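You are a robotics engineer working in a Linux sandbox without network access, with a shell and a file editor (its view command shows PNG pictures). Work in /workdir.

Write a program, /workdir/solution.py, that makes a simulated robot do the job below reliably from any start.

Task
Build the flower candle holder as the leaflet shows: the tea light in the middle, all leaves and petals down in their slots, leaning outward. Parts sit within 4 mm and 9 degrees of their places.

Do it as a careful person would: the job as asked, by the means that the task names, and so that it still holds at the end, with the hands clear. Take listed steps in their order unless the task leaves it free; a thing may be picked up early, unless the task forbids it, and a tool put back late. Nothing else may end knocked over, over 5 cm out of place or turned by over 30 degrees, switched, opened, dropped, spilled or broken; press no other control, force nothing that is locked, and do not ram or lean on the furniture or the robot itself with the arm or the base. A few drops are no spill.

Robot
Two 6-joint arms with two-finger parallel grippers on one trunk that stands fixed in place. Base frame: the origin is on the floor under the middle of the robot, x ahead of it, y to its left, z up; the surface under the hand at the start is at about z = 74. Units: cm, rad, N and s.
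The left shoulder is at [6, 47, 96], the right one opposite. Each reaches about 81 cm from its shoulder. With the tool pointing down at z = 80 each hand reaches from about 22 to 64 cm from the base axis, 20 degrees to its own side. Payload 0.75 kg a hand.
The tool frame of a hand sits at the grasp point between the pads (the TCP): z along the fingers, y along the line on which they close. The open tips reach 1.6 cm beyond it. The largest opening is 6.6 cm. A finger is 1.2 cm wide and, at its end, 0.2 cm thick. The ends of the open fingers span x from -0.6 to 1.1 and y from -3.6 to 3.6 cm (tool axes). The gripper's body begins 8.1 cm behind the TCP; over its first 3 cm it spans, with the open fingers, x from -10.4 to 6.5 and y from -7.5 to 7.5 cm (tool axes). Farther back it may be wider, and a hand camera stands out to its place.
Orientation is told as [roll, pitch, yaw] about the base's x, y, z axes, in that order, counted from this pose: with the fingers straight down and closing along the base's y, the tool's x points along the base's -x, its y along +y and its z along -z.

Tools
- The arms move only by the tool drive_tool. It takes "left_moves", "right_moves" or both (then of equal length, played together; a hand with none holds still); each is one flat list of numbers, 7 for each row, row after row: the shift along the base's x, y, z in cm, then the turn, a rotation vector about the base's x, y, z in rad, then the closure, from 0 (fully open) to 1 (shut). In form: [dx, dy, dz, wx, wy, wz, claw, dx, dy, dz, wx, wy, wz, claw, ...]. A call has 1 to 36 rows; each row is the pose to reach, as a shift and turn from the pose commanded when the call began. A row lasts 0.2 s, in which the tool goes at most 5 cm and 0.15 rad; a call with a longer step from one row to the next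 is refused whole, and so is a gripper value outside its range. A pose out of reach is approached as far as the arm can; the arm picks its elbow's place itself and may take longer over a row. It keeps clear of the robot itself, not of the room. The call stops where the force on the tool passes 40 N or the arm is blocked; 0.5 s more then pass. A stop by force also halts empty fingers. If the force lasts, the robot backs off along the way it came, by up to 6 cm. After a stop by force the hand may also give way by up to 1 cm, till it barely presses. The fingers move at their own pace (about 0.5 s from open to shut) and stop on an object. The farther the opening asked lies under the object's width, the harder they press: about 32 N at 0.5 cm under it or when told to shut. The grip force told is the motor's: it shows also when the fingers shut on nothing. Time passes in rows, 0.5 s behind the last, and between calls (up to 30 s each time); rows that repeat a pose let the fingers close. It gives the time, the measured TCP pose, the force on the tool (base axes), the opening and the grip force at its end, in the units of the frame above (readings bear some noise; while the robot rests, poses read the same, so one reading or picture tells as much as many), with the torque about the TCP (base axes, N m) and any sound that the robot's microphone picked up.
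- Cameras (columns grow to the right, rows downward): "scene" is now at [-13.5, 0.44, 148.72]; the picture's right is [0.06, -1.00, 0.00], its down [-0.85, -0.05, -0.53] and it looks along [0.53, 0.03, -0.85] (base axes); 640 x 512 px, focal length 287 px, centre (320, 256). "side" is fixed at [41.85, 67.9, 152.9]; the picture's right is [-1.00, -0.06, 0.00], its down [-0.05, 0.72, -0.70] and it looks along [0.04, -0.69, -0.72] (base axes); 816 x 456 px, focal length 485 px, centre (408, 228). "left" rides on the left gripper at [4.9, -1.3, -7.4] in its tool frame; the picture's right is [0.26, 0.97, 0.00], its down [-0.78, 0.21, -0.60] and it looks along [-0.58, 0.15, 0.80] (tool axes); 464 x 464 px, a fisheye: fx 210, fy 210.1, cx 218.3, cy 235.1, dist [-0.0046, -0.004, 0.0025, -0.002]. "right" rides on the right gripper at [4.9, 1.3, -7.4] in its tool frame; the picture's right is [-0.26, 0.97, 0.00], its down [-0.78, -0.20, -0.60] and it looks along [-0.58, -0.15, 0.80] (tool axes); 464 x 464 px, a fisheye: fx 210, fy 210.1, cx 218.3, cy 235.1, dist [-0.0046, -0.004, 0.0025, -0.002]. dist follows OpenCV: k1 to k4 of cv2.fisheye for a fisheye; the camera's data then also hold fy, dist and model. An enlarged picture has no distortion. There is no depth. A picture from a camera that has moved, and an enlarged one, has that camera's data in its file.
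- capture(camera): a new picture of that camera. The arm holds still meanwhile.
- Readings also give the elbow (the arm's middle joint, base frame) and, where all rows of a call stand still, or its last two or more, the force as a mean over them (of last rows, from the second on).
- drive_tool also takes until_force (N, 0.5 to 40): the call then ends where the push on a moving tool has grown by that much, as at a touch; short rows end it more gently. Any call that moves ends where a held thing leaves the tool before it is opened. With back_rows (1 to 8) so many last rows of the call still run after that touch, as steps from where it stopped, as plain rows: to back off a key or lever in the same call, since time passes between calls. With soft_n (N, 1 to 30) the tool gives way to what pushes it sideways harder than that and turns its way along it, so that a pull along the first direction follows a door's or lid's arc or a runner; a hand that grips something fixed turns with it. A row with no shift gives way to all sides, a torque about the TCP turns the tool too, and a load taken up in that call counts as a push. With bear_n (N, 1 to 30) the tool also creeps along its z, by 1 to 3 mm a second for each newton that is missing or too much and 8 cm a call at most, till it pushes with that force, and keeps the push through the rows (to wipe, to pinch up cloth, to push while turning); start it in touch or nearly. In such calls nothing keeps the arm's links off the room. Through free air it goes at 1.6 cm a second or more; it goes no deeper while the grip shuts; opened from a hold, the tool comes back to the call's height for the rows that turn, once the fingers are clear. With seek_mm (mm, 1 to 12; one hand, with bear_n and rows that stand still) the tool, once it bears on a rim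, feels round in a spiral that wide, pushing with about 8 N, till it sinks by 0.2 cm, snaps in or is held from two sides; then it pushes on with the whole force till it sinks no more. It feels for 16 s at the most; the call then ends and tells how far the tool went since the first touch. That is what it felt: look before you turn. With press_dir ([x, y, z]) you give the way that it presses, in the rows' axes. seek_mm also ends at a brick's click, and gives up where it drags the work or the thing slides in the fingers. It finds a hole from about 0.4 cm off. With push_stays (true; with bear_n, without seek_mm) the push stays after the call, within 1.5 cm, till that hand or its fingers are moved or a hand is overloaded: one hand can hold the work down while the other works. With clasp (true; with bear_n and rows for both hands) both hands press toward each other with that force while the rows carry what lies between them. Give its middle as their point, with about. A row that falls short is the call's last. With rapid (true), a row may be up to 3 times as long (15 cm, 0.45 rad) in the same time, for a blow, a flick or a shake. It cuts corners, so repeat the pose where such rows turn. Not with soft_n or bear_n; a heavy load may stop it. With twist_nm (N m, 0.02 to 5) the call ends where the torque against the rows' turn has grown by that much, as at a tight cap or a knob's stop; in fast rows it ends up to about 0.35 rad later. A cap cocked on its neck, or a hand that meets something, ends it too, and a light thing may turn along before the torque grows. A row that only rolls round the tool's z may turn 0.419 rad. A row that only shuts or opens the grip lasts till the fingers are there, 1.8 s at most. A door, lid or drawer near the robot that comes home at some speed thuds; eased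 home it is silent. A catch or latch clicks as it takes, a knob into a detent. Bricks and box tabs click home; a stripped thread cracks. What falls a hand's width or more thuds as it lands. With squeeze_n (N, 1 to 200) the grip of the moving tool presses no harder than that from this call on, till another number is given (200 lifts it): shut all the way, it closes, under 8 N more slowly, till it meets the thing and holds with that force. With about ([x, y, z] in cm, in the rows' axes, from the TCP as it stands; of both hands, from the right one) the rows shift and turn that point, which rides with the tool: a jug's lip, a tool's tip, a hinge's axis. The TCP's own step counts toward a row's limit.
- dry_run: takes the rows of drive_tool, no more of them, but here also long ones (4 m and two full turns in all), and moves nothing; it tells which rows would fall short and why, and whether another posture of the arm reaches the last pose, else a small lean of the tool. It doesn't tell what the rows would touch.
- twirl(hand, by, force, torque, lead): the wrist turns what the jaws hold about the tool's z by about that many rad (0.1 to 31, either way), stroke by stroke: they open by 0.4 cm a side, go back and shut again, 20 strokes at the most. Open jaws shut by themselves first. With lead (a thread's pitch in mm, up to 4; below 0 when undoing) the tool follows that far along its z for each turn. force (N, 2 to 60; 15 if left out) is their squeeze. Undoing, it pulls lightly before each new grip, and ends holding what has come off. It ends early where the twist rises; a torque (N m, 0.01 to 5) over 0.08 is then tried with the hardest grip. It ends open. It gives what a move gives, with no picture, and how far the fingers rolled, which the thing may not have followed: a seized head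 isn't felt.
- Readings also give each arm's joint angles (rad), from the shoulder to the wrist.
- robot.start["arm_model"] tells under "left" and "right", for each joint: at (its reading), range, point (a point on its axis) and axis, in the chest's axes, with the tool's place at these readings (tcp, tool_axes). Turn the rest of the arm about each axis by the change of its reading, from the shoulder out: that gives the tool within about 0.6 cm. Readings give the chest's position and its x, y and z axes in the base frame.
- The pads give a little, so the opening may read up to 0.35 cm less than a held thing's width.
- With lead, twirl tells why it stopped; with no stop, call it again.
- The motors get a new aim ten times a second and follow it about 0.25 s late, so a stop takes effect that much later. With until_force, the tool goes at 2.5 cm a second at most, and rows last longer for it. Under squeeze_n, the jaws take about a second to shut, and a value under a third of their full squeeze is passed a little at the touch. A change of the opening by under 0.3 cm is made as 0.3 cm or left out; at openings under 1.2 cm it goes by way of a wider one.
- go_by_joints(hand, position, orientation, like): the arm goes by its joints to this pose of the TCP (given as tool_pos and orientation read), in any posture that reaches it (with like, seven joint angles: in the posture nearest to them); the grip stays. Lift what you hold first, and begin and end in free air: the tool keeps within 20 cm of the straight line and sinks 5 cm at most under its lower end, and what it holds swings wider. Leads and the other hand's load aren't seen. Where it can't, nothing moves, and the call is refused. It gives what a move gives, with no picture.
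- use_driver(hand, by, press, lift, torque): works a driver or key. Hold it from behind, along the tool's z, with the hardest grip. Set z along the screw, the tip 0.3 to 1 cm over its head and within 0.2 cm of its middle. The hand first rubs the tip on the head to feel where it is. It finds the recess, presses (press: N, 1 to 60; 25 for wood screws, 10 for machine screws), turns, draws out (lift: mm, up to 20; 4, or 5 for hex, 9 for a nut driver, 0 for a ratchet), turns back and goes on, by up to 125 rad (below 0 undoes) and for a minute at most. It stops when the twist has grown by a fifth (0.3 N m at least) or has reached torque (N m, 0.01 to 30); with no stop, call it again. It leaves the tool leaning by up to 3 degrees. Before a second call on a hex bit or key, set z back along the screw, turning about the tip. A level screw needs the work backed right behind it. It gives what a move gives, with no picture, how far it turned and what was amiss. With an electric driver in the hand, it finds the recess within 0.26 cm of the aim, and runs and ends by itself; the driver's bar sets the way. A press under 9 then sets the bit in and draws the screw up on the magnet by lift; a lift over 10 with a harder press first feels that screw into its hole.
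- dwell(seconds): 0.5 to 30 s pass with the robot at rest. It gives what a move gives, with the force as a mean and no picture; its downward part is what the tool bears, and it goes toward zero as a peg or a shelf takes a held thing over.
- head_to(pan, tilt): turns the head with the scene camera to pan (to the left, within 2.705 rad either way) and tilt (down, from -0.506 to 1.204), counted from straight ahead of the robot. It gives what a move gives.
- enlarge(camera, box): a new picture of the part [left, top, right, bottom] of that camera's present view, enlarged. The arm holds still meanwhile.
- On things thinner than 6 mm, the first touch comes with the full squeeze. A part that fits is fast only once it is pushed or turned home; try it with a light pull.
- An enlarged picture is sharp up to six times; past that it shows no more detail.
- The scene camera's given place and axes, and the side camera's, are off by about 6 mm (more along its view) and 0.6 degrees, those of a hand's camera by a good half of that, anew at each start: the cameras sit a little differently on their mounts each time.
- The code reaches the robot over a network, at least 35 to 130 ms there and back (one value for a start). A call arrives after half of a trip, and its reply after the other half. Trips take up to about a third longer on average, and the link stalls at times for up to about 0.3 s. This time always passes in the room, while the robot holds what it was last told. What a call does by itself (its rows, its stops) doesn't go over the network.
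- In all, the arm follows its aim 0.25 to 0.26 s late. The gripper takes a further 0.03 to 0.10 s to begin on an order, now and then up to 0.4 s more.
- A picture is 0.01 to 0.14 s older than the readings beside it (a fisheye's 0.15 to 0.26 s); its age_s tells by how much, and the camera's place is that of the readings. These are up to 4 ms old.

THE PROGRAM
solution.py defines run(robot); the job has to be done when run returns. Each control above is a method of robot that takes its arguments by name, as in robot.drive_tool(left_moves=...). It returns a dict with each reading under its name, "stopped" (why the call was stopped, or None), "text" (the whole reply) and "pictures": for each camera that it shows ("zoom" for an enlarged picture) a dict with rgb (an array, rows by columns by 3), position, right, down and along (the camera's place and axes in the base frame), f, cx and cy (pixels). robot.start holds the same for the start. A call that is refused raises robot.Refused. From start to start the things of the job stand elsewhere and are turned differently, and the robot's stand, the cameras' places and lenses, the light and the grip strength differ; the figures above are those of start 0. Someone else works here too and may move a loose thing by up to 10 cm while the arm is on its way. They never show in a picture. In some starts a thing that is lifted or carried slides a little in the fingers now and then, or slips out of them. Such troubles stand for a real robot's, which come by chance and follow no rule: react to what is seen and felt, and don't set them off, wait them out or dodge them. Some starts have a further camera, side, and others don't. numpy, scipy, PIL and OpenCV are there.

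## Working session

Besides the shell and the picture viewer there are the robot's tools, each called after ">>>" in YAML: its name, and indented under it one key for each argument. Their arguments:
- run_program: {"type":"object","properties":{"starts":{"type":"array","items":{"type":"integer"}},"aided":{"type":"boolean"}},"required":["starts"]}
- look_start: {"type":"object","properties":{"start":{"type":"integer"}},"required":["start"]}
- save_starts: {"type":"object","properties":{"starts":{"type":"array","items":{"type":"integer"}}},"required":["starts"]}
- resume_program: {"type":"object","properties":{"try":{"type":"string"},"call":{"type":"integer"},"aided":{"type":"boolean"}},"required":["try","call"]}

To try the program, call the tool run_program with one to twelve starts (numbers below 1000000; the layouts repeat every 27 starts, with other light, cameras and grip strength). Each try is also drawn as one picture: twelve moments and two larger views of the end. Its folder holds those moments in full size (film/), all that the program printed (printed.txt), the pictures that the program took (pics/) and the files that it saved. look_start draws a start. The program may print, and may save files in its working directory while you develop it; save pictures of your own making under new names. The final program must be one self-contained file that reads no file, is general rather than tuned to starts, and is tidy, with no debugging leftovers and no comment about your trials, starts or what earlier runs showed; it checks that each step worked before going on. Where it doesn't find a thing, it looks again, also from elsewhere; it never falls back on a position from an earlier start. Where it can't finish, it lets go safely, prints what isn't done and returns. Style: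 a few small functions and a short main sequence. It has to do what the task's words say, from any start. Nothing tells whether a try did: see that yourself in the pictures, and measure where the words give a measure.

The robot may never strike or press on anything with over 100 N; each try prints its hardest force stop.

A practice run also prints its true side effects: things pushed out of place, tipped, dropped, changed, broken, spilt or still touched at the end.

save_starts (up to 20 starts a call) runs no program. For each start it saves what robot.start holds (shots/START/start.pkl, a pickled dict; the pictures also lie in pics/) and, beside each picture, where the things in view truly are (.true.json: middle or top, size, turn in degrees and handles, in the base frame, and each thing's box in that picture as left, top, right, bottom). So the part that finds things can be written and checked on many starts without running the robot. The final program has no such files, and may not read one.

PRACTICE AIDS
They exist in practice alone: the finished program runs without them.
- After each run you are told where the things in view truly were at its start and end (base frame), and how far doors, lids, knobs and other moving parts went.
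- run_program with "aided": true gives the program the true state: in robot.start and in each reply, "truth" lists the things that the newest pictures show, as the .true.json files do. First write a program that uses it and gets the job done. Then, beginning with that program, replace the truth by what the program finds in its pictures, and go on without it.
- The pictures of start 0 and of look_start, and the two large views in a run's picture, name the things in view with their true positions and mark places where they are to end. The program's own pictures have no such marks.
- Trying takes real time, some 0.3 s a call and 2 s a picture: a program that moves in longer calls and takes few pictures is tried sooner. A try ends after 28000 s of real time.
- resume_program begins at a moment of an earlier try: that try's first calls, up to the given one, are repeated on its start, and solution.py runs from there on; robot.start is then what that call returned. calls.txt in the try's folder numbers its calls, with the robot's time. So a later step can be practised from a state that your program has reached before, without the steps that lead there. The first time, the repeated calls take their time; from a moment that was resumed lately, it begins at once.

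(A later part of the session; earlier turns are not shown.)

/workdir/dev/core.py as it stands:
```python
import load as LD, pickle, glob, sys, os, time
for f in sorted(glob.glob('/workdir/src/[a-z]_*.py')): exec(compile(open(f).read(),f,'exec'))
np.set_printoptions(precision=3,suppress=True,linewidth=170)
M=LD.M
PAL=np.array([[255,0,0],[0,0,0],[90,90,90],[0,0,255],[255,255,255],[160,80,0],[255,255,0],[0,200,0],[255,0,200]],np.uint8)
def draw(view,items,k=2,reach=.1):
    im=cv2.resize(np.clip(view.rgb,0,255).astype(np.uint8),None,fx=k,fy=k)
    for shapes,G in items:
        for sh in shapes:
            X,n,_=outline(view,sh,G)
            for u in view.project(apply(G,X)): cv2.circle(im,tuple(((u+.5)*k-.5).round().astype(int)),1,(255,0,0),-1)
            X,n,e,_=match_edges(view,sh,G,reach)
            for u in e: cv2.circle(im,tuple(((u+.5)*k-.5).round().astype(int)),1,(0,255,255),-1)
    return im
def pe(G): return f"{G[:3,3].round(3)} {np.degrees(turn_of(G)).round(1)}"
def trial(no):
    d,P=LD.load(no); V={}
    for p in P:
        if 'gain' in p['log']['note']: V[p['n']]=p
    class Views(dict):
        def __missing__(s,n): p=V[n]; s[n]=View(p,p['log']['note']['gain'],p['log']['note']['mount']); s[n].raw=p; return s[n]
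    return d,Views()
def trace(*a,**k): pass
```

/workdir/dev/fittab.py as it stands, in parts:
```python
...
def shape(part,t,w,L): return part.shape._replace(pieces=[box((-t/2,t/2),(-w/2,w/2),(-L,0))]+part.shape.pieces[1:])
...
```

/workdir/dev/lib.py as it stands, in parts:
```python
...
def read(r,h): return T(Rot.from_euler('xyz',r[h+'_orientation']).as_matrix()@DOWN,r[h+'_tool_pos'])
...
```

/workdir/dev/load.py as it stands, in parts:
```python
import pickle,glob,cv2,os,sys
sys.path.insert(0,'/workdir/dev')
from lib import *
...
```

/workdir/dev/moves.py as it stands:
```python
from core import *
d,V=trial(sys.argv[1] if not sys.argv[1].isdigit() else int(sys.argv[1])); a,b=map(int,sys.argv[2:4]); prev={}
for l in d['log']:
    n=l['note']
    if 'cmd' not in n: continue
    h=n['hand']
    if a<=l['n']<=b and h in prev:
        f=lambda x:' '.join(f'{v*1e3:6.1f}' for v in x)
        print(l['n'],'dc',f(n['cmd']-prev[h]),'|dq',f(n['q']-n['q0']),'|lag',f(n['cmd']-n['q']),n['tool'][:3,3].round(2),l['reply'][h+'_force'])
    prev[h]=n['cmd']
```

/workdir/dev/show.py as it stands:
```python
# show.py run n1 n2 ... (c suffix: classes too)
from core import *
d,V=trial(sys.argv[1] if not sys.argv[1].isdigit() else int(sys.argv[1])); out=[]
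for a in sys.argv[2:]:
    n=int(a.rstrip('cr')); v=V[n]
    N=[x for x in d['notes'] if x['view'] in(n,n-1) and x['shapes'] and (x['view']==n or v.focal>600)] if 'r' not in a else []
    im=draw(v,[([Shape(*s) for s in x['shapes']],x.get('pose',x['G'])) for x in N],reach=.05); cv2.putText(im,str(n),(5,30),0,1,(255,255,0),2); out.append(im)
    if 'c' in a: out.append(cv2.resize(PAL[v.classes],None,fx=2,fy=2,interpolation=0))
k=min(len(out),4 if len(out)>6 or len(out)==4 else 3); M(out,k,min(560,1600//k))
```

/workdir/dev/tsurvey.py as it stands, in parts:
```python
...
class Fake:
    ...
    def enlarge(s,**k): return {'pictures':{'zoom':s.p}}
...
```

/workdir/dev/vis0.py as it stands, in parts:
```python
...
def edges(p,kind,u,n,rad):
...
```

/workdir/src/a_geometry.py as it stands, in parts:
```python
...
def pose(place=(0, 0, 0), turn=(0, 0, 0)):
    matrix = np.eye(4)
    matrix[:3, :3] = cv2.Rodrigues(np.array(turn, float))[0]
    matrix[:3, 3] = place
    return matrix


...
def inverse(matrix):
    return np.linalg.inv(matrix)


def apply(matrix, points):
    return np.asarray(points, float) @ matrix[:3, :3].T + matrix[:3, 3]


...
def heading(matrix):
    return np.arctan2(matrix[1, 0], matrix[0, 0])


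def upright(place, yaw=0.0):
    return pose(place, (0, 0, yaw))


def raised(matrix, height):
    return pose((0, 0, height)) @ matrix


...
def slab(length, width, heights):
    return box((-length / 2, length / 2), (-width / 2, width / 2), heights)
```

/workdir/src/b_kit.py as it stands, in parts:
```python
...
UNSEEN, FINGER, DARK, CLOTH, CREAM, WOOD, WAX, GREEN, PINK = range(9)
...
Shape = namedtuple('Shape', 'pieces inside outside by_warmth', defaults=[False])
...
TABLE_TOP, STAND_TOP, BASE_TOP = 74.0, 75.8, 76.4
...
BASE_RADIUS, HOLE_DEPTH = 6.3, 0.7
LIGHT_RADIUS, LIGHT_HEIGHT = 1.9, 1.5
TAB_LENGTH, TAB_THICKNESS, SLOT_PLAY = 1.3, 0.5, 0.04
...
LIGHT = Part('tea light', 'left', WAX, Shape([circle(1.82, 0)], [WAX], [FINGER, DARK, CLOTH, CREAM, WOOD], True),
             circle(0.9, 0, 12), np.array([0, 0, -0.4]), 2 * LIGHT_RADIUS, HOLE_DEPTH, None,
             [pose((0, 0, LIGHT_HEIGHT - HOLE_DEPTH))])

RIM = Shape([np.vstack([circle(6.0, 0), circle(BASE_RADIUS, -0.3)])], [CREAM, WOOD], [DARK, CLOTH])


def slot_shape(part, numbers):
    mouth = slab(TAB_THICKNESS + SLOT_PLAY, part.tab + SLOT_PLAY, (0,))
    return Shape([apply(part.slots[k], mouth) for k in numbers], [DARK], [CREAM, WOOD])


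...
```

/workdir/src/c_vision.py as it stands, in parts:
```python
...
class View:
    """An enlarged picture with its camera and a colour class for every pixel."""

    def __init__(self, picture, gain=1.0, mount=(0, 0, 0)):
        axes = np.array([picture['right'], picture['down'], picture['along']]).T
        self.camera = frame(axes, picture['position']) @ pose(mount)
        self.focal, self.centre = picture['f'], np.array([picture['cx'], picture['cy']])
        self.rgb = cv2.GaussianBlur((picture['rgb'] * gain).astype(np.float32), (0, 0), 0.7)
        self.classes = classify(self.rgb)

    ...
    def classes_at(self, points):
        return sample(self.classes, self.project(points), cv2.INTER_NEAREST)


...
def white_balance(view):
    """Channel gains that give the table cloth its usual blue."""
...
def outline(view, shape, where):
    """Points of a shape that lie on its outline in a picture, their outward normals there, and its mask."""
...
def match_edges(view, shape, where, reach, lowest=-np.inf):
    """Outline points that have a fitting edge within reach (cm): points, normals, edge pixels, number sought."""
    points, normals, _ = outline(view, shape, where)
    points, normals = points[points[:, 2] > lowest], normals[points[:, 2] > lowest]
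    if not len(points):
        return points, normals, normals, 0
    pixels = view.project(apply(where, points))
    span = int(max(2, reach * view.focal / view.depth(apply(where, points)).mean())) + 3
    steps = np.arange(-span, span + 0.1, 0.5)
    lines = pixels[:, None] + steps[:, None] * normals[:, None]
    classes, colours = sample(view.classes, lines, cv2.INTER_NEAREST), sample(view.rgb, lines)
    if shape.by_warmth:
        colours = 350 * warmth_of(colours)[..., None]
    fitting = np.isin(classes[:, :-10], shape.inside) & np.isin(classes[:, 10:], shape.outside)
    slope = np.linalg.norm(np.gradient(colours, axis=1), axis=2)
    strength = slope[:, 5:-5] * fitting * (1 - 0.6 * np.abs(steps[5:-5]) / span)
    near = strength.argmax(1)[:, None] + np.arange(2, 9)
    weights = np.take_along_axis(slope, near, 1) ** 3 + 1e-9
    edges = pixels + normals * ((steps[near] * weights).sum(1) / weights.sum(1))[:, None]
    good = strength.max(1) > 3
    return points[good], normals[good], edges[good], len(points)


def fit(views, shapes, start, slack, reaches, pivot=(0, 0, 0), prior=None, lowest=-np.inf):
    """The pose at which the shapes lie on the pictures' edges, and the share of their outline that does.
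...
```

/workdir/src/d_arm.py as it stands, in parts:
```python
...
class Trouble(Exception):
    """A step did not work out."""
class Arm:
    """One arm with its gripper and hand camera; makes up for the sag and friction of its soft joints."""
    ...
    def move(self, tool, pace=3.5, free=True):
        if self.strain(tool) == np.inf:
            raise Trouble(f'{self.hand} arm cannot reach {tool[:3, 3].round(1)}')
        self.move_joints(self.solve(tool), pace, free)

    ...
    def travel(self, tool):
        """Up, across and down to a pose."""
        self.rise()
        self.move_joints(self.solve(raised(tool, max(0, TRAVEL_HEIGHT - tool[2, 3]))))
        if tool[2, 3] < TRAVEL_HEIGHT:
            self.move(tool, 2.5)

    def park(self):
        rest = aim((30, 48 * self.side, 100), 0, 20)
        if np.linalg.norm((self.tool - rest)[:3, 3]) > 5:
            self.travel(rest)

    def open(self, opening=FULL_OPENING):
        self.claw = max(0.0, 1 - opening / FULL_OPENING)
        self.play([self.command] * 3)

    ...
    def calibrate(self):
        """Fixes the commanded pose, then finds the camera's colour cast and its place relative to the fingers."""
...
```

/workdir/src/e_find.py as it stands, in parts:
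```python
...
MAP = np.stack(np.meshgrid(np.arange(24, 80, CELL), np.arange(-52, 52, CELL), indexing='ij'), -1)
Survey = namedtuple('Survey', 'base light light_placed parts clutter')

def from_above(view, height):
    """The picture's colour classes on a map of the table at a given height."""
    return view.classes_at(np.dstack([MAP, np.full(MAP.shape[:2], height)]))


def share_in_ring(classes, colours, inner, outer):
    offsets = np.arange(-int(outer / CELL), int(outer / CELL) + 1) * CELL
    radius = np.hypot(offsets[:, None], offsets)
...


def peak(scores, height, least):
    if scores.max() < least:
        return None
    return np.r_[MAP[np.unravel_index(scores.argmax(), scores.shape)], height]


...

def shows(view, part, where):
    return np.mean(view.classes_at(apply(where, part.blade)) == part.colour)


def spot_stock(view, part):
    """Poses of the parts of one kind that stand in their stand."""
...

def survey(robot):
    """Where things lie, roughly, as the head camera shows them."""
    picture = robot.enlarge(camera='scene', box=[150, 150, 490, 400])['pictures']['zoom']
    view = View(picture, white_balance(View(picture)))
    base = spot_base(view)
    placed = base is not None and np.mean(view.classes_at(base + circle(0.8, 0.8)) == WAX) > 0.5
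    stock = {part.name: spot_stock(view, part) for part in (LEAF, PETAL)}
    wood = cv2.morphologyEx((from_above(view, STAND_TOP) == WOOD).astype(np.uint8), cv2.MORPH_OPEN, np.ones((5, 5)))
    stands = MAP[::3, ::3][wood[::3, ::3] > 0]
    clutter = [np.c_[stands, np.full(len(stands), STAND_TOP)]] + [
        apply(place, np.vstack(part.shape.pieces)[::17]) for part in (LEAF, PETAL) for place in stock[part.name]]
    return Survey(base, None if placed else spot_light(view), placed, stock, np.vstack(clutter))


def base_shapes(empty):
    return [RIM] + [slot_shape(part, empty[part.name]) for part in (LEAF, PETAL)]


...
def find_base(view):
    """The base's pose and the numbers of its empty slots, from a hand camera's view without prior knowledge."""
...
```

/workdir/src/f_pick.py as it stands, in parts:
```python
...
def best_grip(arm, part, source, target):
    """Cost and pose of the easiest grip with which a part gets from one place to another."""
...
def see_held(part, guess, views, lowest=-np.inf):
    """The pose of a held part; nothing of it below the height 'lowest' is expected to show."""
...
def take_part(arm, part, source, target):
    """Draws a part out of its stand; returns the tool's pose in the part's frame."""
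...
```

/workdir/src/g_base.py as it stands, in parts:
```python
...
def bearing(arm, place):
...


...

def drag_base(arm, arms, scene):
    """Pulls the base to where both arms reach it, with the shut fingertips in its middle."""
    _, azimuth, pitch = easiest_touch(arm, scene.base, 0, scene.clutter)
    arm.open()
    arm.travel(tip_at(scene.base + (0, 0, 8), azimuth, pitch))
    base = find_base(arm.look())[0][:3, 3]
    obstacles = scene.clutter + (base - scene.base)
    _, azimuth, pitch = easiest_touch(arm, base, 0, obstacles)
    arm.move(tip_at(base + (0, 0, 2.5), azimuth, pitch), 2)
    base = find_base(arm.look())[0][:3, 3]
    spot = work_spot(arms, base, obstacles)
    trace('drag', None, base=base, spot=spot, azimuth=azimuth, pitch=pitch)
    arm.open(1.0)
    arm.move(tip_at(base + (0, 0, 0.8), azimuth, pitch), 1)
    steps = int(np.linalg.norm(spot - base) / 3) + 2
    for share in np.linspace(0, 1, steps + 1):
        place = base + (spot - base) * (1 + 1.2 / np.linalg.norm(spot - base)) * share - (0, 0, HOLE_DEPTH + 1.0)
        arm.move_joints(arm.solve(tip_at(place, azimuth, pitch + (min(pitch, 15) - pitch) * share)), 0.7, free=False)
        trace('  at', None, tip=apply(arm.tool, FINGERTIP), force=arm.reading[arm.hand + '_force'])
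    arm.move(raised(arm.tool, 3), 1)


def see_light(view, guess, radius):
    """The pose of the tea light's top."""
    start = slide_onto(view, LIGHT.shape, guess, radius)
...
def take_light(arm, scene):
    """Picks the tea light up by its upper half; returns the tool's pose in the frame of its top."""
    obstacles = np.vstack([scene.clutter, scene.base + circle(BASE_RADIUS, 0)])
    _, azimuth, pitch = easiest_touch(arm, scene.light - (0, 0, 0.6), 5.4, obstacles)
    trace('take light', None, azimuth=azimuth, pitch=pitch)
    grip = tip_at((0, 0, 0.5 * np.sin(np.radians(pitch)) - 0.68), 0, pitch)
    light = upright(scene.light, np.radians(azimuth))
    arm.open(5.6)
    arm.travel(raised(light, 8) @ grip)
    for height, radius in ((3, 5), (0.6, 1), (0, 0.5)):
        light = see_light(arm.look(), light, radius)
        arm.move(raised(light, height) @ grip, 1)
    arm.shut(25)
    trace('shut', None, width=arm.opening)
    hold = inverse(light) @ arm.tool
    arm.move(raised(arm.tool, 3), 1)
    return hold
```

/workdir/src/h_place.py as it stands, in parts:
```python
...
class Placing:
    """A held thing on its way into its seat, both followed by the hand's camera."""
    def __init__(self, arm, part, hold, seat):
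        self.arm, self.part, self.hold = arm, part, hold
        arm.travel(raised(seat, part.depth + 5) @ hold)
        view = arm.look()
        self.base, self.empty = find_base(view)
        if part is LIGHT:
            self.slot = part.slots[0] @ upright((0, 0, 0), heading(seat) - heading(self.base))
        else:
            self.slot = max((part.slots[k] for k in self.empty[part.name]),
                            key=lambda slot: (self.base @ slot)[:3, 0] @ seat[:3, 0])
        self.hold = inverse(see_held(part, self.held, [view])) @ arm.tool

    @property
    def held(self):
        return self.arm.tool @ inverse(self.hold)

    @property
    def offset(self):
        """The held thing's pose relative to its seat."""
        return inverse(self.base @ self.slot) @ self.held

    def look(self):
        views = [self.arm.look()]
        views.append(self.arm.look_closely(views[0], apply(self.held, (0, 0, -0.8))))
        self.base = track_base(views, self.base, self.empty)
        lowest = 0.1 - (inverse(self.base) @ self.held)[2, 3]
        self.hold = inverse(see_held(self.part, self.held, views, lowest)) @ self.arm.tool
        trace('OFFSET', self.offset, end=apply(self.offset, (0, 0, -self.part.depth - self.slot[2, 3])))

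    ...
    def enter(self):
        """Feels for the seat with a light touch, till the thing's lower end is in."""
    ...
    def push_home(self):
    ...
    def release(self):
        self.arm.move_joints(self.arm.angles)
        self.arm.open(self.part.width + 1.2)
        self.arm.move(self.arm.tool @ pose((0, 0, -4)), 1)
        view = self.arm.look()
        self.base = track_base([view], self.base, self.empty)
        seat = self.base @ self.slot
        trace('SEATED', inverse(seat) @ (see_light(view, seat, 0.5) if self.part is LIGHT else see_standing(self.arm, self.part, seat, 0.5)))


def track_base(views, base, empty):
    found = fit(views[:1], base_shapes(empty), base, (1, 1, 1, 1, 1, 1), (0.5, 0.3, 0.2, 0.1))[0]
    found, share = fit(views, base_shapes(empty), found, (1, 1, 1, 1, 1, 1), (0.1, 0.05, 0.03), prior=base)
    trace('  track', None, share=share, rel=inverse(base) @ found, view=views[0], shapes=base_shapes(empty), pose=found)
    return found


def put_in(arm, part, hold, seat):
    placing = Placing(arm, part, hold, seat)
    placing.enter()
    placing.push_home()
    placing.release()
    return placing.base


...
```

View /tmp/m.png

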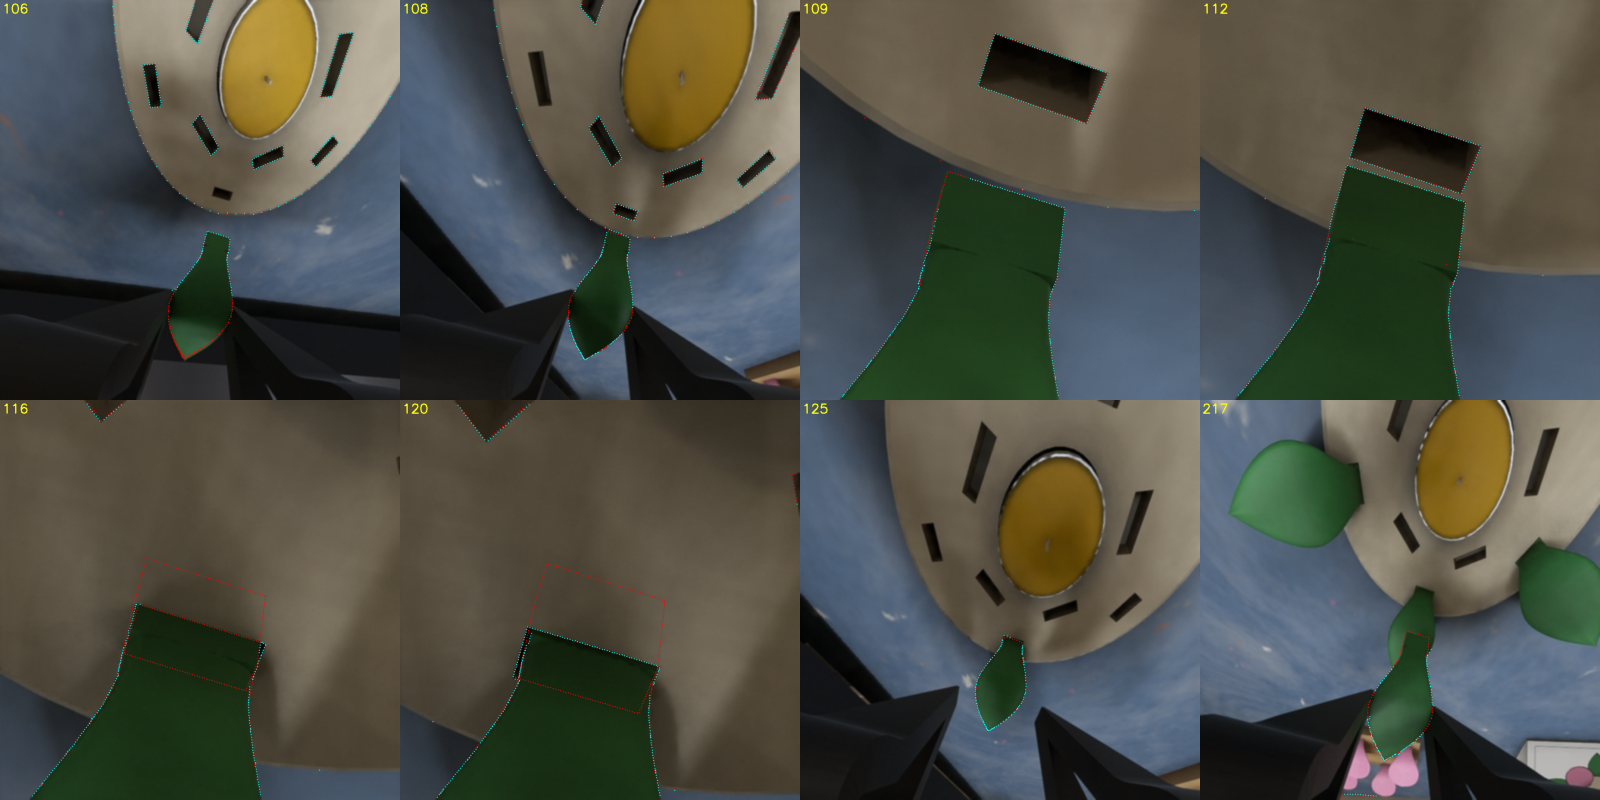

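```bash
cd /workdir && python - <<'E'
s=open('src/b_kit.py').read()
s=s.replace("LIGHT_RADIUS, LIGHT_HEIGHT = 1.9, 1.5","LIGHT_RADIUS, LIGHT_HEIGHT = 1.9, 1.65")
open('src/b_kit.py','w').write(s)
s=open('src/c_vision.py').read()
s=s.replace('''    return points[good], normals[good], edges[good], len(points)
''','''    in_sight = good | np.isin(classes[:, 2 * span - 6:2 * span + 7], shape.inside + shape.outside).all(1)
    return points[good], normals[good], edges[good], max(in_sight.sum(), len(points) / 4)
''')
open('src/c_vision.py','w').write(s)
s=open('src/e_find.py').read()
s=s[:s.index("def base_shapes")]
a=s.index("def peak("); b=s.index("def shows(")
s=s[:a]+'''def peak(scores, height, least, near, radius):
    scores = np.where(np.linalg.norm(MAP - near[:2], axis=2) < radius, scores, -np.inf)
    if scores.max() < least:
        return None
    return np.r_[MAP[np.unravel_index(scores.argmax(), scores.shape)], height]


def spot_base(view, near, radius, least):
    top = from_above(view, BASE_TOP)
    scores = (share_in_ring(top, [CREAM, WAX], 0, BASE_RADIUS) - 2 * share_in_ring(top, [CLOTH], 0, BASE_RADIUS - 0.8)
              - 2 * share_in_ring(top, [CREAM], BASE_RADIUS + 0.7, BASE_RADIUS + 3))
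    return peak(scores, BASE_TOP, least, near, radius)


def spot_light(view, height, near, radius, alone):
    top = from_above(view, height)
    scores = share_in_ring(top, [WAX], 0, LIGHT_RADIUS) - alone * share_in_ring(top, [CREAM, GREEN, PINK], 2.8, 4)
    return peak(scores, height, 0.35, near, radius)


'''+s[b:]
a=s.index("def survey(")
s=s[:a]+'''def survey(robot, flower):
    """Where things lie, roughly, as the head camera shows them."""
    picture = robot.enlarge(camera='scene', box=[150, 150, 490, 400])['pictures']['zoom']
    view = View(picture, white_balance(View(picture)))
    view.camera = pose(flower.head_error) @ view.camera
    if flower.filled[LIGHT.name]:
        light = spot_light(view, BASE_TOP + LIGHT.slots[0][2, 3], flower.pose[:3, 3], 16, False)
        base = None if light is None else np.r_[light[:2], BASE_TOP]
    else:
        light = spot_light(view, TABLE_TOP + LIGHT_HEIGHT, TABLE_MIDDLE, 32, True)
        base = spot_base(view, TABLE_MIDDLE, 28, 0.1)
    stock = {part.name: spot_stock(view, part) for part in (LEAF, PETAL)}
    wood = cv2.morphologyEx((from_above(view, STAND_TOP) == WOOD).astype(np.uint8), cv2.MORPH_OPEN, np.ones((5, 5)))
    stands = MAP[::3, ::3][wood[::3, ::3] > 0]
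    clutter = [np.c_[stands, np.full(len(stands), STAND_TOP)]] + [
        apply(place, np.vstack(part.shape.pieces)[::17]) for part in (LEAF, PETAL) for place in stock[part.name]]
    trace('survey', None, base=base, light=light, stock=[len(v) for v in stock.values()])
    return Survey(base, light, stock, np.vstack(clutter))


class Flower:
    """The base as last seen, and which of its seats are filled."""

    def __init__(self):
        self.pose, self.head_error = pose(TABLE_MIDDLE), np.zeros(3)
        self.filled = {part.name: set() for part in KIT}

    def empty(self, part):
        return [k for k in range(len(part.slots)) if k not in self.filled[part.name]]

    def seat(self, part, number):
        """A seat's pose for planning, level whatever the last picture's tilt."""
        return upright((*self.pose[:2, 3], BASE_TOP), heading(self.pose)) @ part.slots[number]

    def shapes(self):
        return [RIM] + [slot_shape(part, self.empty(part)) for part in (LEAF, PETAL)]

    def evidence(self, view, where):
        """How well the empty and the filled slots show, were the base at a given pose."""
        return sum(shows(view, part, where @ slot) if k in self.filled[part.name] else
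                   np.mean(view.classes_at(apply(where @ slot, slab(0.15, part.tab - 0.5, (0,)))) == DARK)
                   for part in (LEAF, PETAL) for k, slot in enumerate(part.slots))

    def find(self, view, radius):
        """Looks for the base within a radius of where it was, turned any way."""
        middle = spot_base(view, self.pose[:3, 3], radius, -0.1)
        if middle is None:
            raise Trouble('the base is not in view')
        found = upright(middle, heading(self.pose))
        found = fit([view], [RIM], found, (1, 1, 0.1, 3, 3, 1), (1.5, 1.2, 0.9, 0.6, 0.4, 0.2))[0]
        yaw = max(np.radians(range(-180, 180, 2)),
                  key=lambda turn: self.evidence(view, found @ pose(turn=(0, 0, turn))) - 0.5 * abs(turn))
        found, share = fit([view], self.shapes(), found @ pose(turn=(0, 0, yaw)), (2, 2, 4, 1, 1, 1),
                           (0.3, 0.2, 0.1, 0.05))
        trace('base', found, share=share, moved=(found - self.pose)[:3, 3], yaw=np.degrees(yaw), view=view, shapes=self.shapes())
        if share < 0.4:
            raise Trouble('the base is not clearly seen')
        self.pose = found

    def track(self, views):
        slack = (1, 1, 1, 1, 1, 1)
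        found = fit(views[:1], self.shapes(), self.pose, slack, (0.5, 0.3, 0.2, 0.1))[0]
        found, share = fit(views, self.shapes(), found, slack, (0.1, 0.05, 0.03), prior=self.pose)
        trace('  track', None, share=share, rel=inverse(self.pose) @ found, view=views[0], shapes=self.shapes(), pose=found)
        self.pose = found
'''
s=s.replace("'base light light_placed parts clutter')","'base light parts clutter')\nTABLE_MIDDLE = np.array([42.0, 0.0, BASE_TOP])")
open('src/e_find.py','w').write(s)
s=open('src/b_kit.py').read()
s=s.replace("\nRIM = Shape(","KIT = LIGHT, LEAF, PETAL\n\nRIM = Shape(")
open('src/b_kit.py','w').write(s)

s=open('src/g_base.py').read()
s=s.replace("def drag_base(arm, arms, scene):","def drag_base(arm, arms, flower, scene):")
s=s.replace('''    base = find_base(arm.look())[0][:3, 3]
    obstacles = scene.clutter + (base - scene.base)
''','''    flower.pose = pose(scene.base)
    flower.find(arm.look(), 12)
    base = flower.pose[:3, 3]
    flower.head_error += (base - scene.base) * (1, 1, 0)
    obstacles = scene.clutter + (base - scene.base)
''')
s=s.replace('''    base = find_base(arm.look())[0][:3, 3]
''','''    flower.find(arm.look(), 3)
    base = flower.pose[:3, 3]
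''')
s=s.replace('''    arm.move(raised(arm.tool, 3), 1)


def see_light''','''    arm.move(raised(arm.tool, 3), 1)
    flower.pose = upright(spot, heading(flower.pose))


def see_light''')
s=s.replace("np.sin(np.radians(pitch)) - 0.68)","np.sin(np.radians(pitch)) - 0.8)")
open('src/g_base.py','w').write(s)

s=open('src/h_place.py').read()
a=s.index("    def __init__"); b=s.index("    @property")
s=s[:a]+'''    def __init__(self, arm, flower, part, hold, number):
        self.arm, self.flower, self.part, self.hold, self.slot = arm, flower, part, hold, part.slots[number]
        if part is LIGHT:
            self.slot = upright((0, 0, 0), np.radians(bearing(arm, flower.pose[:3, 3])) - heading(flower.pose)) @ self.slot
        arm.travel(raised(flower.seat(part, number) @ inverse(part.slots[number]) @ self.slot, part.depth + 5) @ hold)
        view = arm.look()
        self.hold = inverse(see_held(part, self.held, [view])) @ arm.tool
        view.classes[cv2.dilate(outline(view, part.shape, self.held)[2], np.ones((3, 3))) > 0] = UNSEEN
        flower.find(view, 4)

'''+s[b:]
a=s.index("def track_base"); b=s.index("def put_in")
s=s[:a]+s[b:]
s=s.replace("self.base = track_base(views, self.base, self.empty)","self.flower.track(views)").replace("self.base = track_base([view], self.base, self.empty)","self.flower.track([view])").replace("self.base","self.flower.pose")
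s=s[:s.index("def put_in")]+'''def put_in(arm, flower, part, hold, number):
    placing = Placing(arm, flower, part, hold, number)
    placing.enter()
    placing.push_home()
    placing.release()
    flower.filled[part.name].add(number)


def run(robot):
    left, right = arms = Arm(robot, 'left'), Arm(robot, 'right')
    flower = Flower()
    robot.head_to(pan=0, tilt=0.9)
    for arm in arms:
        arm.calibrate()
        arm.park()
    scene = survey(robot, flower)
    hold = take_light(left, scene)
    left.park()
    drag_base(right, arms, flower, scene)
    right.park()
    scene = survey(robot, flower)
    put_in(left, flower, LIGHT, hold, 0)
    for part, arm in zip((LEAF, PETAL), arms):
        for _ in range(5):
            for each in arms:
                each.park()
            scene = survey(robot, flower)
            numbers = flower.empty(part)
            costs = np.array([[min(99, best_grip(arm, part, source, flower.seat(part, k))[0]) for k in numbers]
                              for source in scene.parts[part.name]])
            source, slot = min(zip(*linear_sum_assignment(costs)), key=lambda pair: scene.parts[part.name][pair[0]][0, 3])
            trace('=====', None, part=part.name, cost=costs[source, slot], number=numbers[slot])
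            hold = take_part(arm, part, scene.parts[part.name][source], flower.seat(part, numbers[slot]))
            put_in(arm, flower, part, hold, numbers[slot])
    right.park()
'''
open('src/h_place.py','w').write(s)
E
sh dev/mk.sh; cat > /tmp/t1.py <<'E'
import sys; sys.path.insert(0,'/workdir/dev')
from core import *
d,V=trial(19)
def trace(tag,G=None,view=None,shapes=None,**k): print(tag,pe(G),k)
import core; core.trace=trace
for n,fill in ((27,[]),(46,[]),(106,[]),(143,[2+1]),(217,[0,3,4])):
    F=Flower(); F.pose=upright((34.5,0,76.4) if n>30 else (50,0,76.4),-.17); F.filled['leaf']=set(fill); t=time.time()
    try: F.find(V[n],4)
    except Trouble as e: print(e)
    print(time.time()-t)
E
python /tmp/t1.py
```

```text
base [50.784 -2.775 75.724] [-3.3 -1.2 -5.8] {'share': np.float64(0.9903846153846154), 'moved': array([ 0.784, -2.775, -0.676]), 'yaw': np.float64(4.0)}
0.14333224296569824
base [34.311  1.637 76.075] [ 4.4 -1.3 -9.7] {'share': np.float64(0.9707602339181286), 'moved': array([-0.189,  1.637, -0.325]), 'yaw': np.float64(2.0)}
0.13786864280700684
base [35.089 -0.198 76.103] [  4.4  -1.4 -10.7] {'share': np.float64(0.9906832298136646), 'moved': array([ 0.589, -0.198, -0.297]), 'yaw': np.float64(2.0)}
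0.12970876693725586
base [35.007  0.138 76.164] [  4.8  -1.5 -10.1] {'share': np.float64(1.0), 'moved': array([ 0.507,  0.138, -0.236]), 'yaw': np.float64(2.0)}
0.12624049186706543
base [35.31   0.508 76.082] [ 4.8 -1.9 -9.5] {'share': np.float64(0.9951690821256038), 'moved': array([ 0.81 ,  0.508, -0.318]), 'yaw': np.float64(-2.0)}
0.1187283992767334
```

>>> run_program:
  starts: [0,1,2,3]
  aided: true

```text
start 0: the program ran to its end; ended at 323 s after 212 calls; force stops 0; side effects: none; picture: runs/020_start0/film.png
truly, at the start (base frame, cm): flower base middle [50.5, -2.2, 75.2], turned -96.0 degrees; yellow tea light middle [36.7, -0.3, 74.7], turned -90.0 degrees; clay leaf middle [44.0, 34.1, 77.0], turned -89.0 degrees; clay leaf middle [44.2, 26.1, 77.0], turned -89.0 degrees; clay leaf middle [44.4, 18.1, 77.0], turned -89.0 degrees; clay leaf middle [53.1, 30.3, 77.0], turned -89.0 degrees; clay leaf middle [53.3, 22.3, 77.0], turned -89.0 degrees; clay petal middle [59.5, -15.7, 77.8], turned -117.0 degrees; clay petal middle [55.9, -22.9, 77.9], turned -117.0 degrees; clay petal middle [52.3, -30.0, 77.8], turned -117.0 degrees; clay petal middle [65.8, -23.4, 77.8], turned -117.0 degrees; clay petal middle [62.2, -30.5, 77.8], turned -117.0 degrees; leaf stand middle [46.5, 26.1, 74.9], turned -89.0 degrees
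truly, at the end (base frame, cm): flower base middle [31.8, -1.0, 75.2], turned -102.0 degrees; yellow tea light middle [31.9, -1.1, 76.4], turned -105.0 degrees; clay leaf middle [24.8, 0.5, 77.6], turned 78.0 degrees; clay leaf middle [31.1, 6.1, 77.6], turned 6.0 degrees; clay leaf middle [38.4, 1.9, 77.6], turned -66.0 degrees; clay leaf middle [35.8, -9.1, 75.6], turned -40.0 degrees; clay leaf middle [53.7, -8.4, 77.0], turned -83.0 degrees; clay petal middle [59.5, -15.7, 77.8], turned -117.0 degrees; clay petal middle [55.9, -22.9, 77.9], turned -117.0 degrees; clay petal middle [52.3, -30.0, 77.8], turned -117.0 degrees; clay petal middle [65.8, -23.4, 77.8], turned -117.0 degrees; clay petal middle [62.2, -30.5, 77.8], turned -117.0 degrees; leaf stand middle [46.4, -5.2, 74.9], turned -82.0 degrees; petal stand middle [58.0, -23.9, 74.9], turned -117.0 degrees
Traceback (most recent call last):
  File "solution.py", line 915, in run
    try: _run(Spy(robot))
  File "solution.py", line 882, in run
    put_in(arm, flower, part, hold, numbers[slot])
  File "solution.py", line 853, in put_in
    placing.release()
  File "solution.py", line 846, in release
    trace('SEATED', inverse(seat) @ (see_light(view, seat, 0.5) if self.part is LIGHT else see_standing(self.arm, self.part, seat, 0.5)))
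  File "solution.py", line 625, in see_standing
    raise Trouble(f'the {part.name} is not where it was')
<run_path>.Trouble: the leaf is not where it was

calls 212 pictures 79 clock [323.1] cpu 8

start 1: the program ran to its end; ended at 28 s after 16 calls; force stops 0; side effects: none; picture: runs/020_start1/film.png
truly, at the start (base frame, cm): flower base middle [52.8, 2.5, 75.2], turned -89.0 degrees; yellow tea light middle [40.3, 4.6, 74.7], turned -90.0 degrees; clay leaf middle [54.3, 33.2, 77.0], turned -81.0 degrees; clay leaf middle [55.5, 25.3, 77.0], turned -81.0 degrees; clay leaf middle [56.7, 17.4, 77.0], turned -81.0 degrees; clay leaf middle [63.8, 30.6, 77.0], turned -81.0 degrees; clay leaf middle [65.0, 22.7, 77.0], turned -81.0 degrees; clay petal middle [45.3, -8.6, 77.8], turned -100.0 degrees; clay petal middle [43.9, -16.5, 77.9], turned -100.0 degrees; clay petal middle [42.5, -24.4, 77.8], turned -100.0 degrees; clay petal middle [53.4, -14.1, 77.8], turned -100.0 degrees; clay petal middle [52.1, -22.0, 77.8], turned -100.0 degrees; leaf stand middle [57.7, 25.6, 74.9], turned -81.0 degrees; petal stand middle [46.2, -16.9, 74.9], turned -100.0 degrees
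truly, at the end (base frame, cm): flower base middle [52.8, 2.5, 75.2], turned -89.0 degrees; yellow tea light middle [35.6, 9.8, 74.7], turned -97.0 degrees; clay leaf middle [54.3, 33.2, 77.0], turned -81.0 degrees; clay leaf middle [55.5, 25.3, 77.0], turned -81.0 degrees; clay leaf middle [56.7, 17.4, 77.0], turned -81.0 degrees; clay leaf middle [63.8, 30.6, 77.0], turned -81.0 degrees; clay leaf middle [65.0, 22.7, 77.0], turned -81.0 degrees; clay petal middle [45.3, -8.6, 77.8], turned -100.0 degrees; clay petal middle [43.9, -16.5, 77.9], turned -100.0 degrees; clay petal middle [42.5, -24.4, 77.8], turned -100.0 degrees; clay petal middle [53.4, -14.1, 77.8], turned -100.0 degrees; clay petal middle [52.1, -22.0, 77.8], turned -100.0 degrees; petal stand middle [46.2, -16.9, 74.9], turned -100.0 degrees; leaf stand middle [57.7, 25.6, 74.9], turned -81.0 degrees
Traceback (most recent call last):
  File "solution.py", line 915, in run
    try: _run(Spy(robot))
  File "solution.py", line 865, in run
    hold = take_light(left, scene)
  File "solution.py", line 753, in take_light
    light = see_light(arm.look(), light, radius)
  File "solution.py", line 739, in see_light
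    raise Trouble('the tea light is not where it was')
<run_path>.Trouble: the tea light is not where it was

calls 16 pictures 5 clock [27.4] cpu 1

start 2: the program ran to its end; ended at 359 s after 231 calls; force stops 0; side effects: none; picture: runs/020_start2/film.png
truly, at the start (base frame, cm): flower base middle [48.2, -3.1, 75.2], turned -61.0 degrees; yellow tea light middle [51.2, 13.3, 74.7], turned -68.0 degrees; clay leaf middle [46.7, 36.4, 77.0], turned -98.0 degrees; clay leaf middle [45.5, 28.5, 77.0], turned -98.0 degrees; clay leaf middle [44.4, 20.6, 77.0], turned -98.0 degrees; clay leaf middle [55.0, 31.2, 77.0], turned -98.0 degrees; clay leaf middle [53.9, 23.3, 77.0], turned -98.0 degrees; clay petal middle [46.6, -18.0, 77.8], turned -80.0 degrees; clay petal middle [47.9, -25.9, 77.9], turned -80.0 degrees; clay petal middle [49.3, -33.8, 77.8], turned -80.0 degrees; clay petal middle [56.1, -20.4, 77.8], turned -80.0 degrees; clay petal middle [57.5, -28.3, 77.8], turned -80.0 degrees; leaf stand middle [47.7, 28.2, 74.9], turned -98.0 degrees; petal stand middle [50.3, -25.5, 74.9], turned -80.0 degrees
truly, at the end (base frame, cm): flower base middle [34.1, -0.6, 75.2], turned -58.0 degrees; yellow tea light middle [34.1, -0.6, 76.4], turned -67.0 degrees; clay leaf middle [28.0, -4.4, 77.6], turned 122.0 degrees; clay leaf middle [28.5, 4.0, 77.6], turned 50.0 degrees; clay leaf middle [36.8, 6.0, 77.6], turned -22.0 degrees; clay leaf middle [38.4, -14.6, 75.6], turned 18.0 degrees; clay leaf middle [35.8, -7.6, 77.6], turned -166.0 degrees; clay petal middle [46.6, -18.0, 77.8], turned -80.0 degrees; clay petal middle [47.9, -25.9, 77.9], turned -80.0 degrees; clay petal middle [49.3, -33.8, 77.8], turned -80.0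 degrees; clay petal middle [56.1, -20.4, 77.8], turned -80.0 degrees; clay petal middle [57.5, -28.3, 77.8], turned -80.0 degrees; petal stand middle [50.3, -25.5, 74.9], turned -80.0 degrees; leaf stand middle [48.0, 28.3, 74.9], turned -104.0 degrees
231 !! [] stopped in row 6 (left hand): the held thing left the tool; the commanded pose is now the measured one
n travel
    self.move(tool, 2.5)
  File "solution.py", line 399, in move
    self.move_joints(self.solve(tool), pace, free)
  File "solution.py", line 391, in move_joints
    self.play([np.where(moving, step + self.lags[way], rest) for step in (*path, q, q)] + [rest] * free)
  File "solution.py", line 906, in _play
    try: _pl(s,path,*a,**k)
  File "solution.py", line 373, in play
    raise Trouble(f"{self.hand} arm stopped: {self.reading['stopped']}")
<run_path>.Trouble: left arm stopped: stopped in row 6 (left hand): the held thing left the tool; the commanded pose is now the measured one

calls 231 pictures 83 clock [358.5] cpu 9

start 3: the program ran to its end; ended at 41 s after 23 calls; force stops 0; side effects: none; picture: runs/020_start3/film.png
truly, at the start (base frame, cm): flower base middle [48.8, -1.0, 75.2], turned -85.0 degrees; yellow tea light middle [38.7, 14.0, 74.7], turned -107.0 degrees; clay leaf middle [52.0, 40.8, 77.0], turned -118.0 degrees; clay leaf middle [48.2, 33.8, 77.0], turned -118.0 degrees; clay leaf middle [44.4, 26.7, 77.0], turned -118.0 degrees; clay leaf middle [58.0, 33.0, 77.0], turned -118.0 degrees; clay leaf middle [54.2, 26.0, 77.0], turned -118.0 degrees; clay petal middle [61.5, -14.1, 77.8], turned -127.0 degrees; clay petal middle [56.6, -20.5, 77.9], turned -127.0 degrees; clay petal middle [51.7, -26.8, 77.8], turned -127.0 degrees; clay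 petal middle [66.2, -22.8, 77.8], turned -127.0 degrees; clay petal middle [61.3, -29.1, 77.8], turned -127.0 degrees; petal stand middle [58.5, -21.9, 74.9], turned -127.0 degrees; leaf stand middle [50.2, 32.7, 74.9], turned -118.0 degrees
truly, at the end (base frame, cm): flower base middle [48.8, -1.0, 75.2], turned -85.0 degrees; yellow tea light middle [30.6, 48.3, 74.7], turned -52.0 degrees; clay leaf middle [52.0, 40.8, 77.0], turned -118.0 degrees; clay leaf middle [48.2, 33.8, 77.0], turned -118.0 degrees; clay leaf middle [44.4, 26.7, 77.0], turned -118.0 degrees; clay leaf middle [58.0, 33.0, 77.0], turned -118.0 degrees; clay leaf middle [54.2, 26.0, 77.0], turned -118.0 degrees; clay petal middle [61.5, -14.1, 77.8], turned -127.0 degrees; clay petal middle [56.6, -20.5, 77.9], turned -127.0 degrees; clay petal middle [51.7, -26.8, 77.8], turned -127.0 degrees; clay petal middle [66.2, -22.8, 77.8], turned -127.0 degrees; clay petal middle [61.3, -29.1, 77.8], turned -127.0 degrees; leaf stand middle [50.2, 32.7, 74.9], turned -118.0 degrees
23 !! [] stopped in row 18 (left hand): the held thing left the tool; the commanded pose is now the measured one
 File "solution.py", line 419, in travel
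    self.move_joints(self.solve(raised(tool, max(0, TRAVEL_HEIGHT - tool[2, 3]))))
  File "solution.py", line 391, in move_joints
    self.play([np.where(moving, step + self.lags[way], rest) for step in (*path, q, q)] + [rest] * free)
  File "solution.py", line 906, in _play
    try: _pl(s,path,*a,**k)
  File "solution.py", line 373, in play
    raise Trouble(f"{self.hand} arm stopped: {self.reading['stopped']}")
<run_path>.Trouble: left arm stopped: stopped in row 18 (left hand): the held thing left the tool; the commanded pose is now the measured one

calls 23 pictures 6 clock [40.7] cpu 1
```

```bash
cd /workdir; cat > dev/summ.py <<'E'
# summ.py RUN : one line per part
import glob,sys,re
for D in sorted(glob.glob(f'/workdir/runs/{int(sys.argv[1]):03d}_*')):
    L=open(D+'/trace.txt').read().splitlines(); print(D.split('/')[-1]); cur=''
    for l in L:
        n,tag=l.split()[:2]
        if tag=='=====': cur+=' | '+n+':'
        elif tag=='wiggle': cur+='w'
        elif tag=='push': cur+='p'
        elif tag=='OFFSET': cur+='.'
        elif tag=='SEATED': cur+='S'
        elif tag=='TROUBLE': cur+=f' <{n} {l.split("why=")[-1]}> '
    print('  ',cur)
E
python dev/summ.py 20
```

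```text
020_start0
   ...p.S | 67:...p.S | 104:...p.S | 141:...p.S | 178:...p.
020_start1
   
020_start2
   ...p.S | 67:...p.S | 104:...p.S | 143:...p.S | 180:...p.S | 217:
020_start3
   
```

```bash
cd /workdir && tail -n 26 runs/020_start0/trace.txt | cut -c1-150; python dev/moves.py runs/020_start0 186 196 | cut -c1-190; echo; tail -n 8 runs/020_start2/trace.txt | cut -c1-150;  python dev/moves.py runs/020_start2 225 231 | cut -c1-190; cd dev; python show.py /workdir/runs/020_start0 182r 184r 186r 193r 195r 198r 202r 211r
```

```text
175 stand [39.36  3.35 76.69] [ 4.  -3.4 25.4] share=0.98 moved=[ 0.13  0.05 -0.1 ]
175 SEATED [ 0.13 -0.01 -0.11] [-0.   0.4 -0.2]
178 survey  base=[34.5 -0.5 76.4] light=[34.5  -0.5  77.35] stock=[2, 5]
178 =====  part=leaf cost=0.00 number=4
182 stand [50.9  30.97 75.82] [ 0.7  3.6 -4.7] share=0.79 moved=[-0.55  1.51  0.02]
184 stand [50.77 30.5  75.52] [ 1.2  3.7 -5.9] share=0.93 moved=[-0.13 -0.48 -0.3 ]
186 stand [50.84 30.24 75.56] [ 1.9  3.8 -5.9] share=0.93 moved=[ 0.07 -0.25  0.04]
187 grip [-0.05  0.06 -0.03] [-0.1  0.1 -0. ]
188 shut  width=2.78
193   held  share=0.00 rel=[ 0.  0. -0.] [-0. -0.  0.]
193 base [32.88  0.73 75.91] [  5.   -1.5 -16.3] share=0.97 moved=[-1.94 -0.48 -0.5 ] yaw=-8.00
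196   track  share=0.96 rel=[ 0.43 -0.21  0.21] [-0.1 -0.2 -0.2]
196   held  share=0.00 rel=[ 0. -0. -0.] [-0. -0. -0.]
196 OFFSET [-0.52 -0.32  2.46] [0.  0.5 0.1] end=[-0.53 -0.32  1.16]
199   track  share=1.00 rel=[-0.11  0.11 -0.  ] [-0.  -0.4 -0.1]
199   held  share=0.00 rel=[ 0.  0. -0.] [-0. -0. -0.]
199 OFFSET [ 0.27 -0.18  1.95] [-0.5  0.4  0.1] end=[ 0.26 -0.19  0.65]
203   track  share=0.99 rel=[-0.03 -0.07  0.01] [ 0.   0.2 -0.2]
203   held  share=0.00 rel=[-0.01  0.01 -0.  ] [ 0.  0. -0.]
203 OFFSET [-0.23  0.04  0.44] [0.1 0.3 0.1] end=[-0.24  0.04 -0.86]
203 push  force=1
207   track  share=1.00 rel=[-0.01 -0.05  0.01] [-0.1  0.2 -0.1]
207   held  share=0.01 rel=[ 0. -0.  0.] [-0. -0.  0.]
207 OFFSET [-0.12 -0.03 -0.42] [0.1 0.1 0.1] end=[-0.13 -0.03 -1.72]
211   track  share=0.99 rel=[ 0.06  0.23 -0.06] [ 0.2 -0.   0.1]
212 stand [35.4  -3.91 75.72] [  5.4  -0.1 -52.7] share=0.02 moved=[-0.48 -0.05 -0.3 ]
187 dc  -11.2    6.5  -13.8   22.3   16.3  -24.1 |dq  -12.0    7.8  -17.1   24.8   22.0  -28.6 |lag   -1.1  -22.0   -4.3    2.0   -4.9   -1.6 [52.57 30.02 78.96] [-1.0, 0.9, -1.3]
188 dc    0.0    0.0    0.0    0.0    0.0    0.0 |dq    0.1    0.3   -1.6   -5.0    2.4    3.6 |lag   -1.2  -22.3   -2.7    7.0   -7.2   -5.2 [52.56 29.98 78.97] [0.5, 0.0, -0.2]
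189 dc    0.9  -61.8  -15.7  -28.3   79.4   32.0 |dq   -0.4  -49.5  -13.7  -22.9   74.0   29.1 |lag    0.1  -34.5   -4.7    1.7   -1.9   -2.3 [52.43 30.01 81.39] [3.5, -3.1, -1.8]
190 dc   -0.4 -163.1 -115.5  -50.5  285.0   71.0 |dq   -1.6 -169.6 -105.4  -49.9  283.4   70.7 |lag    1.4  -28.0  -14.8    1.0   -0.3   -1.9 [52.15 30.04 91.53] [-2.4, 1.3, -5.9]
191 dc -614.7  327.0 -538.9  -60.3  111.9  127.9 |dq -609.7  333.1 -540.8  -57.8  118.8  134.2 |lag   -3.6  -34.1  -12.9   -1.5   -7.1   -8.3 [39.3  -3.06 91.25] [-3.5, 5.6, -5.5]
192 dc   -0.8   55.3   92.3    9.0 -150.3  -16.7 |dq   -3.3   31.0   83.6    8.1 -160.2  -15.6 |lag   -1.1   -9.8   -4.2   -0.5    2.8   -9.5 [39.44 -3.73 87.5 ] [0.2, -1.1, 0.9]
194 dc  -76.1   95.0  -36.6   76.8    1.6   -1.7 |dq  -80.7  114.7  -37.5   76.9    9.3  -13.4 |lag    3.5  -29.5   -3.4   -0.6   -4.9    2.2 [36.14 -5.4  81.96] [1.9, -3.6, -0.3]

214 SEATED [ 0.15  0.03 -0.14] [ 0.1  0.4 -0.7]
217 survey  base=[34.25  0.   76.4 ] light=[34.25  0.   77.35] stock=[1, 5]
217 =====  part=leaf cost=0.00 number=4
221 stand [52.43 32.15 75.4 ] [-0.1  3.1 -7.2] share=0.90 moved=[-0.31 -0.04 -0.4 ]
223 stand [52.83 32.58 75.35] [-0.3  3.3 -7. ] share=0.89 moved=[ 0.4   0.44 -0.06]
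225 stand [53.08 32.7  75.42] [-0.5  3.9 -6.8] share=0.80 moved=[0.26 0.12 0.07]
226 grip [0.07 0.01 0.01] [0.1 0.2 0. ]
227 shut  width=2.70
226 dc    6.5    7.4  -20.5  -15.7   21.3   16.3 |dq    6.0    6.5  -20.4  -14.7   21.5   14.0 |lag    0.1  -23.0   -7.1    4.2   -4.5   -4.7 [54.72 32.56 78.74] [-2.6, -0.1, -0.9]
227 dc    0.0    0.0    0.0    0.0    0.0    0.0 |dq    0.3   -0.8    0.7    3.3   -1.5   -0.6 |lag   -0.2  -22.2   -7.8    0.9   -3.0   -4.1 [54.75 32.6  78.77] [0.8, -0.5, 0.1]
228 dc    0.8  -62.0  -10.2   -9.9   73.9   14.9 |dq    2.3  -53.1   -6.4   -6.5   68.8    8.3 |lag   -1.6  -31.1  -11.7   -2.5    2.2    2.5 [54.58 32.8  81.24] [-0.5, 0.4, -1.1]
229 dc    2.3 -166.5 -111.7  -19.4  284.5   27.4 |dq    1.2 -177.8 -111.7  -20.2  286.9   27.0 |lag   -0.6  -19.8  -11.6   -1.7   -0.2    2.9 [54.53 32.9  92.15] [4.2, -1.0, -0.3]
230 dc -731.3  324.3 -533.9  280.0  316.9 -866.6 |dq -726.6  335.8 -546.6  272.9  323.6 -855.4 |lag   -5.4  -31.3    1.1    5.4   -7.0   -8.3 [41.04  0.82 91.84] [1.1, -1.9, -0.1]
231 dc   -1.3   73.5  112.5   26.8 -148.6  -61.6 |dq   -6.7   42.2  113.6   32.2 -155.6  -69.9 |lag    0.0    0.0    0.0    0.0    0.0    0.0 [40.79  0.72 86.34] [2.4, -5.0, 1.5]
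```

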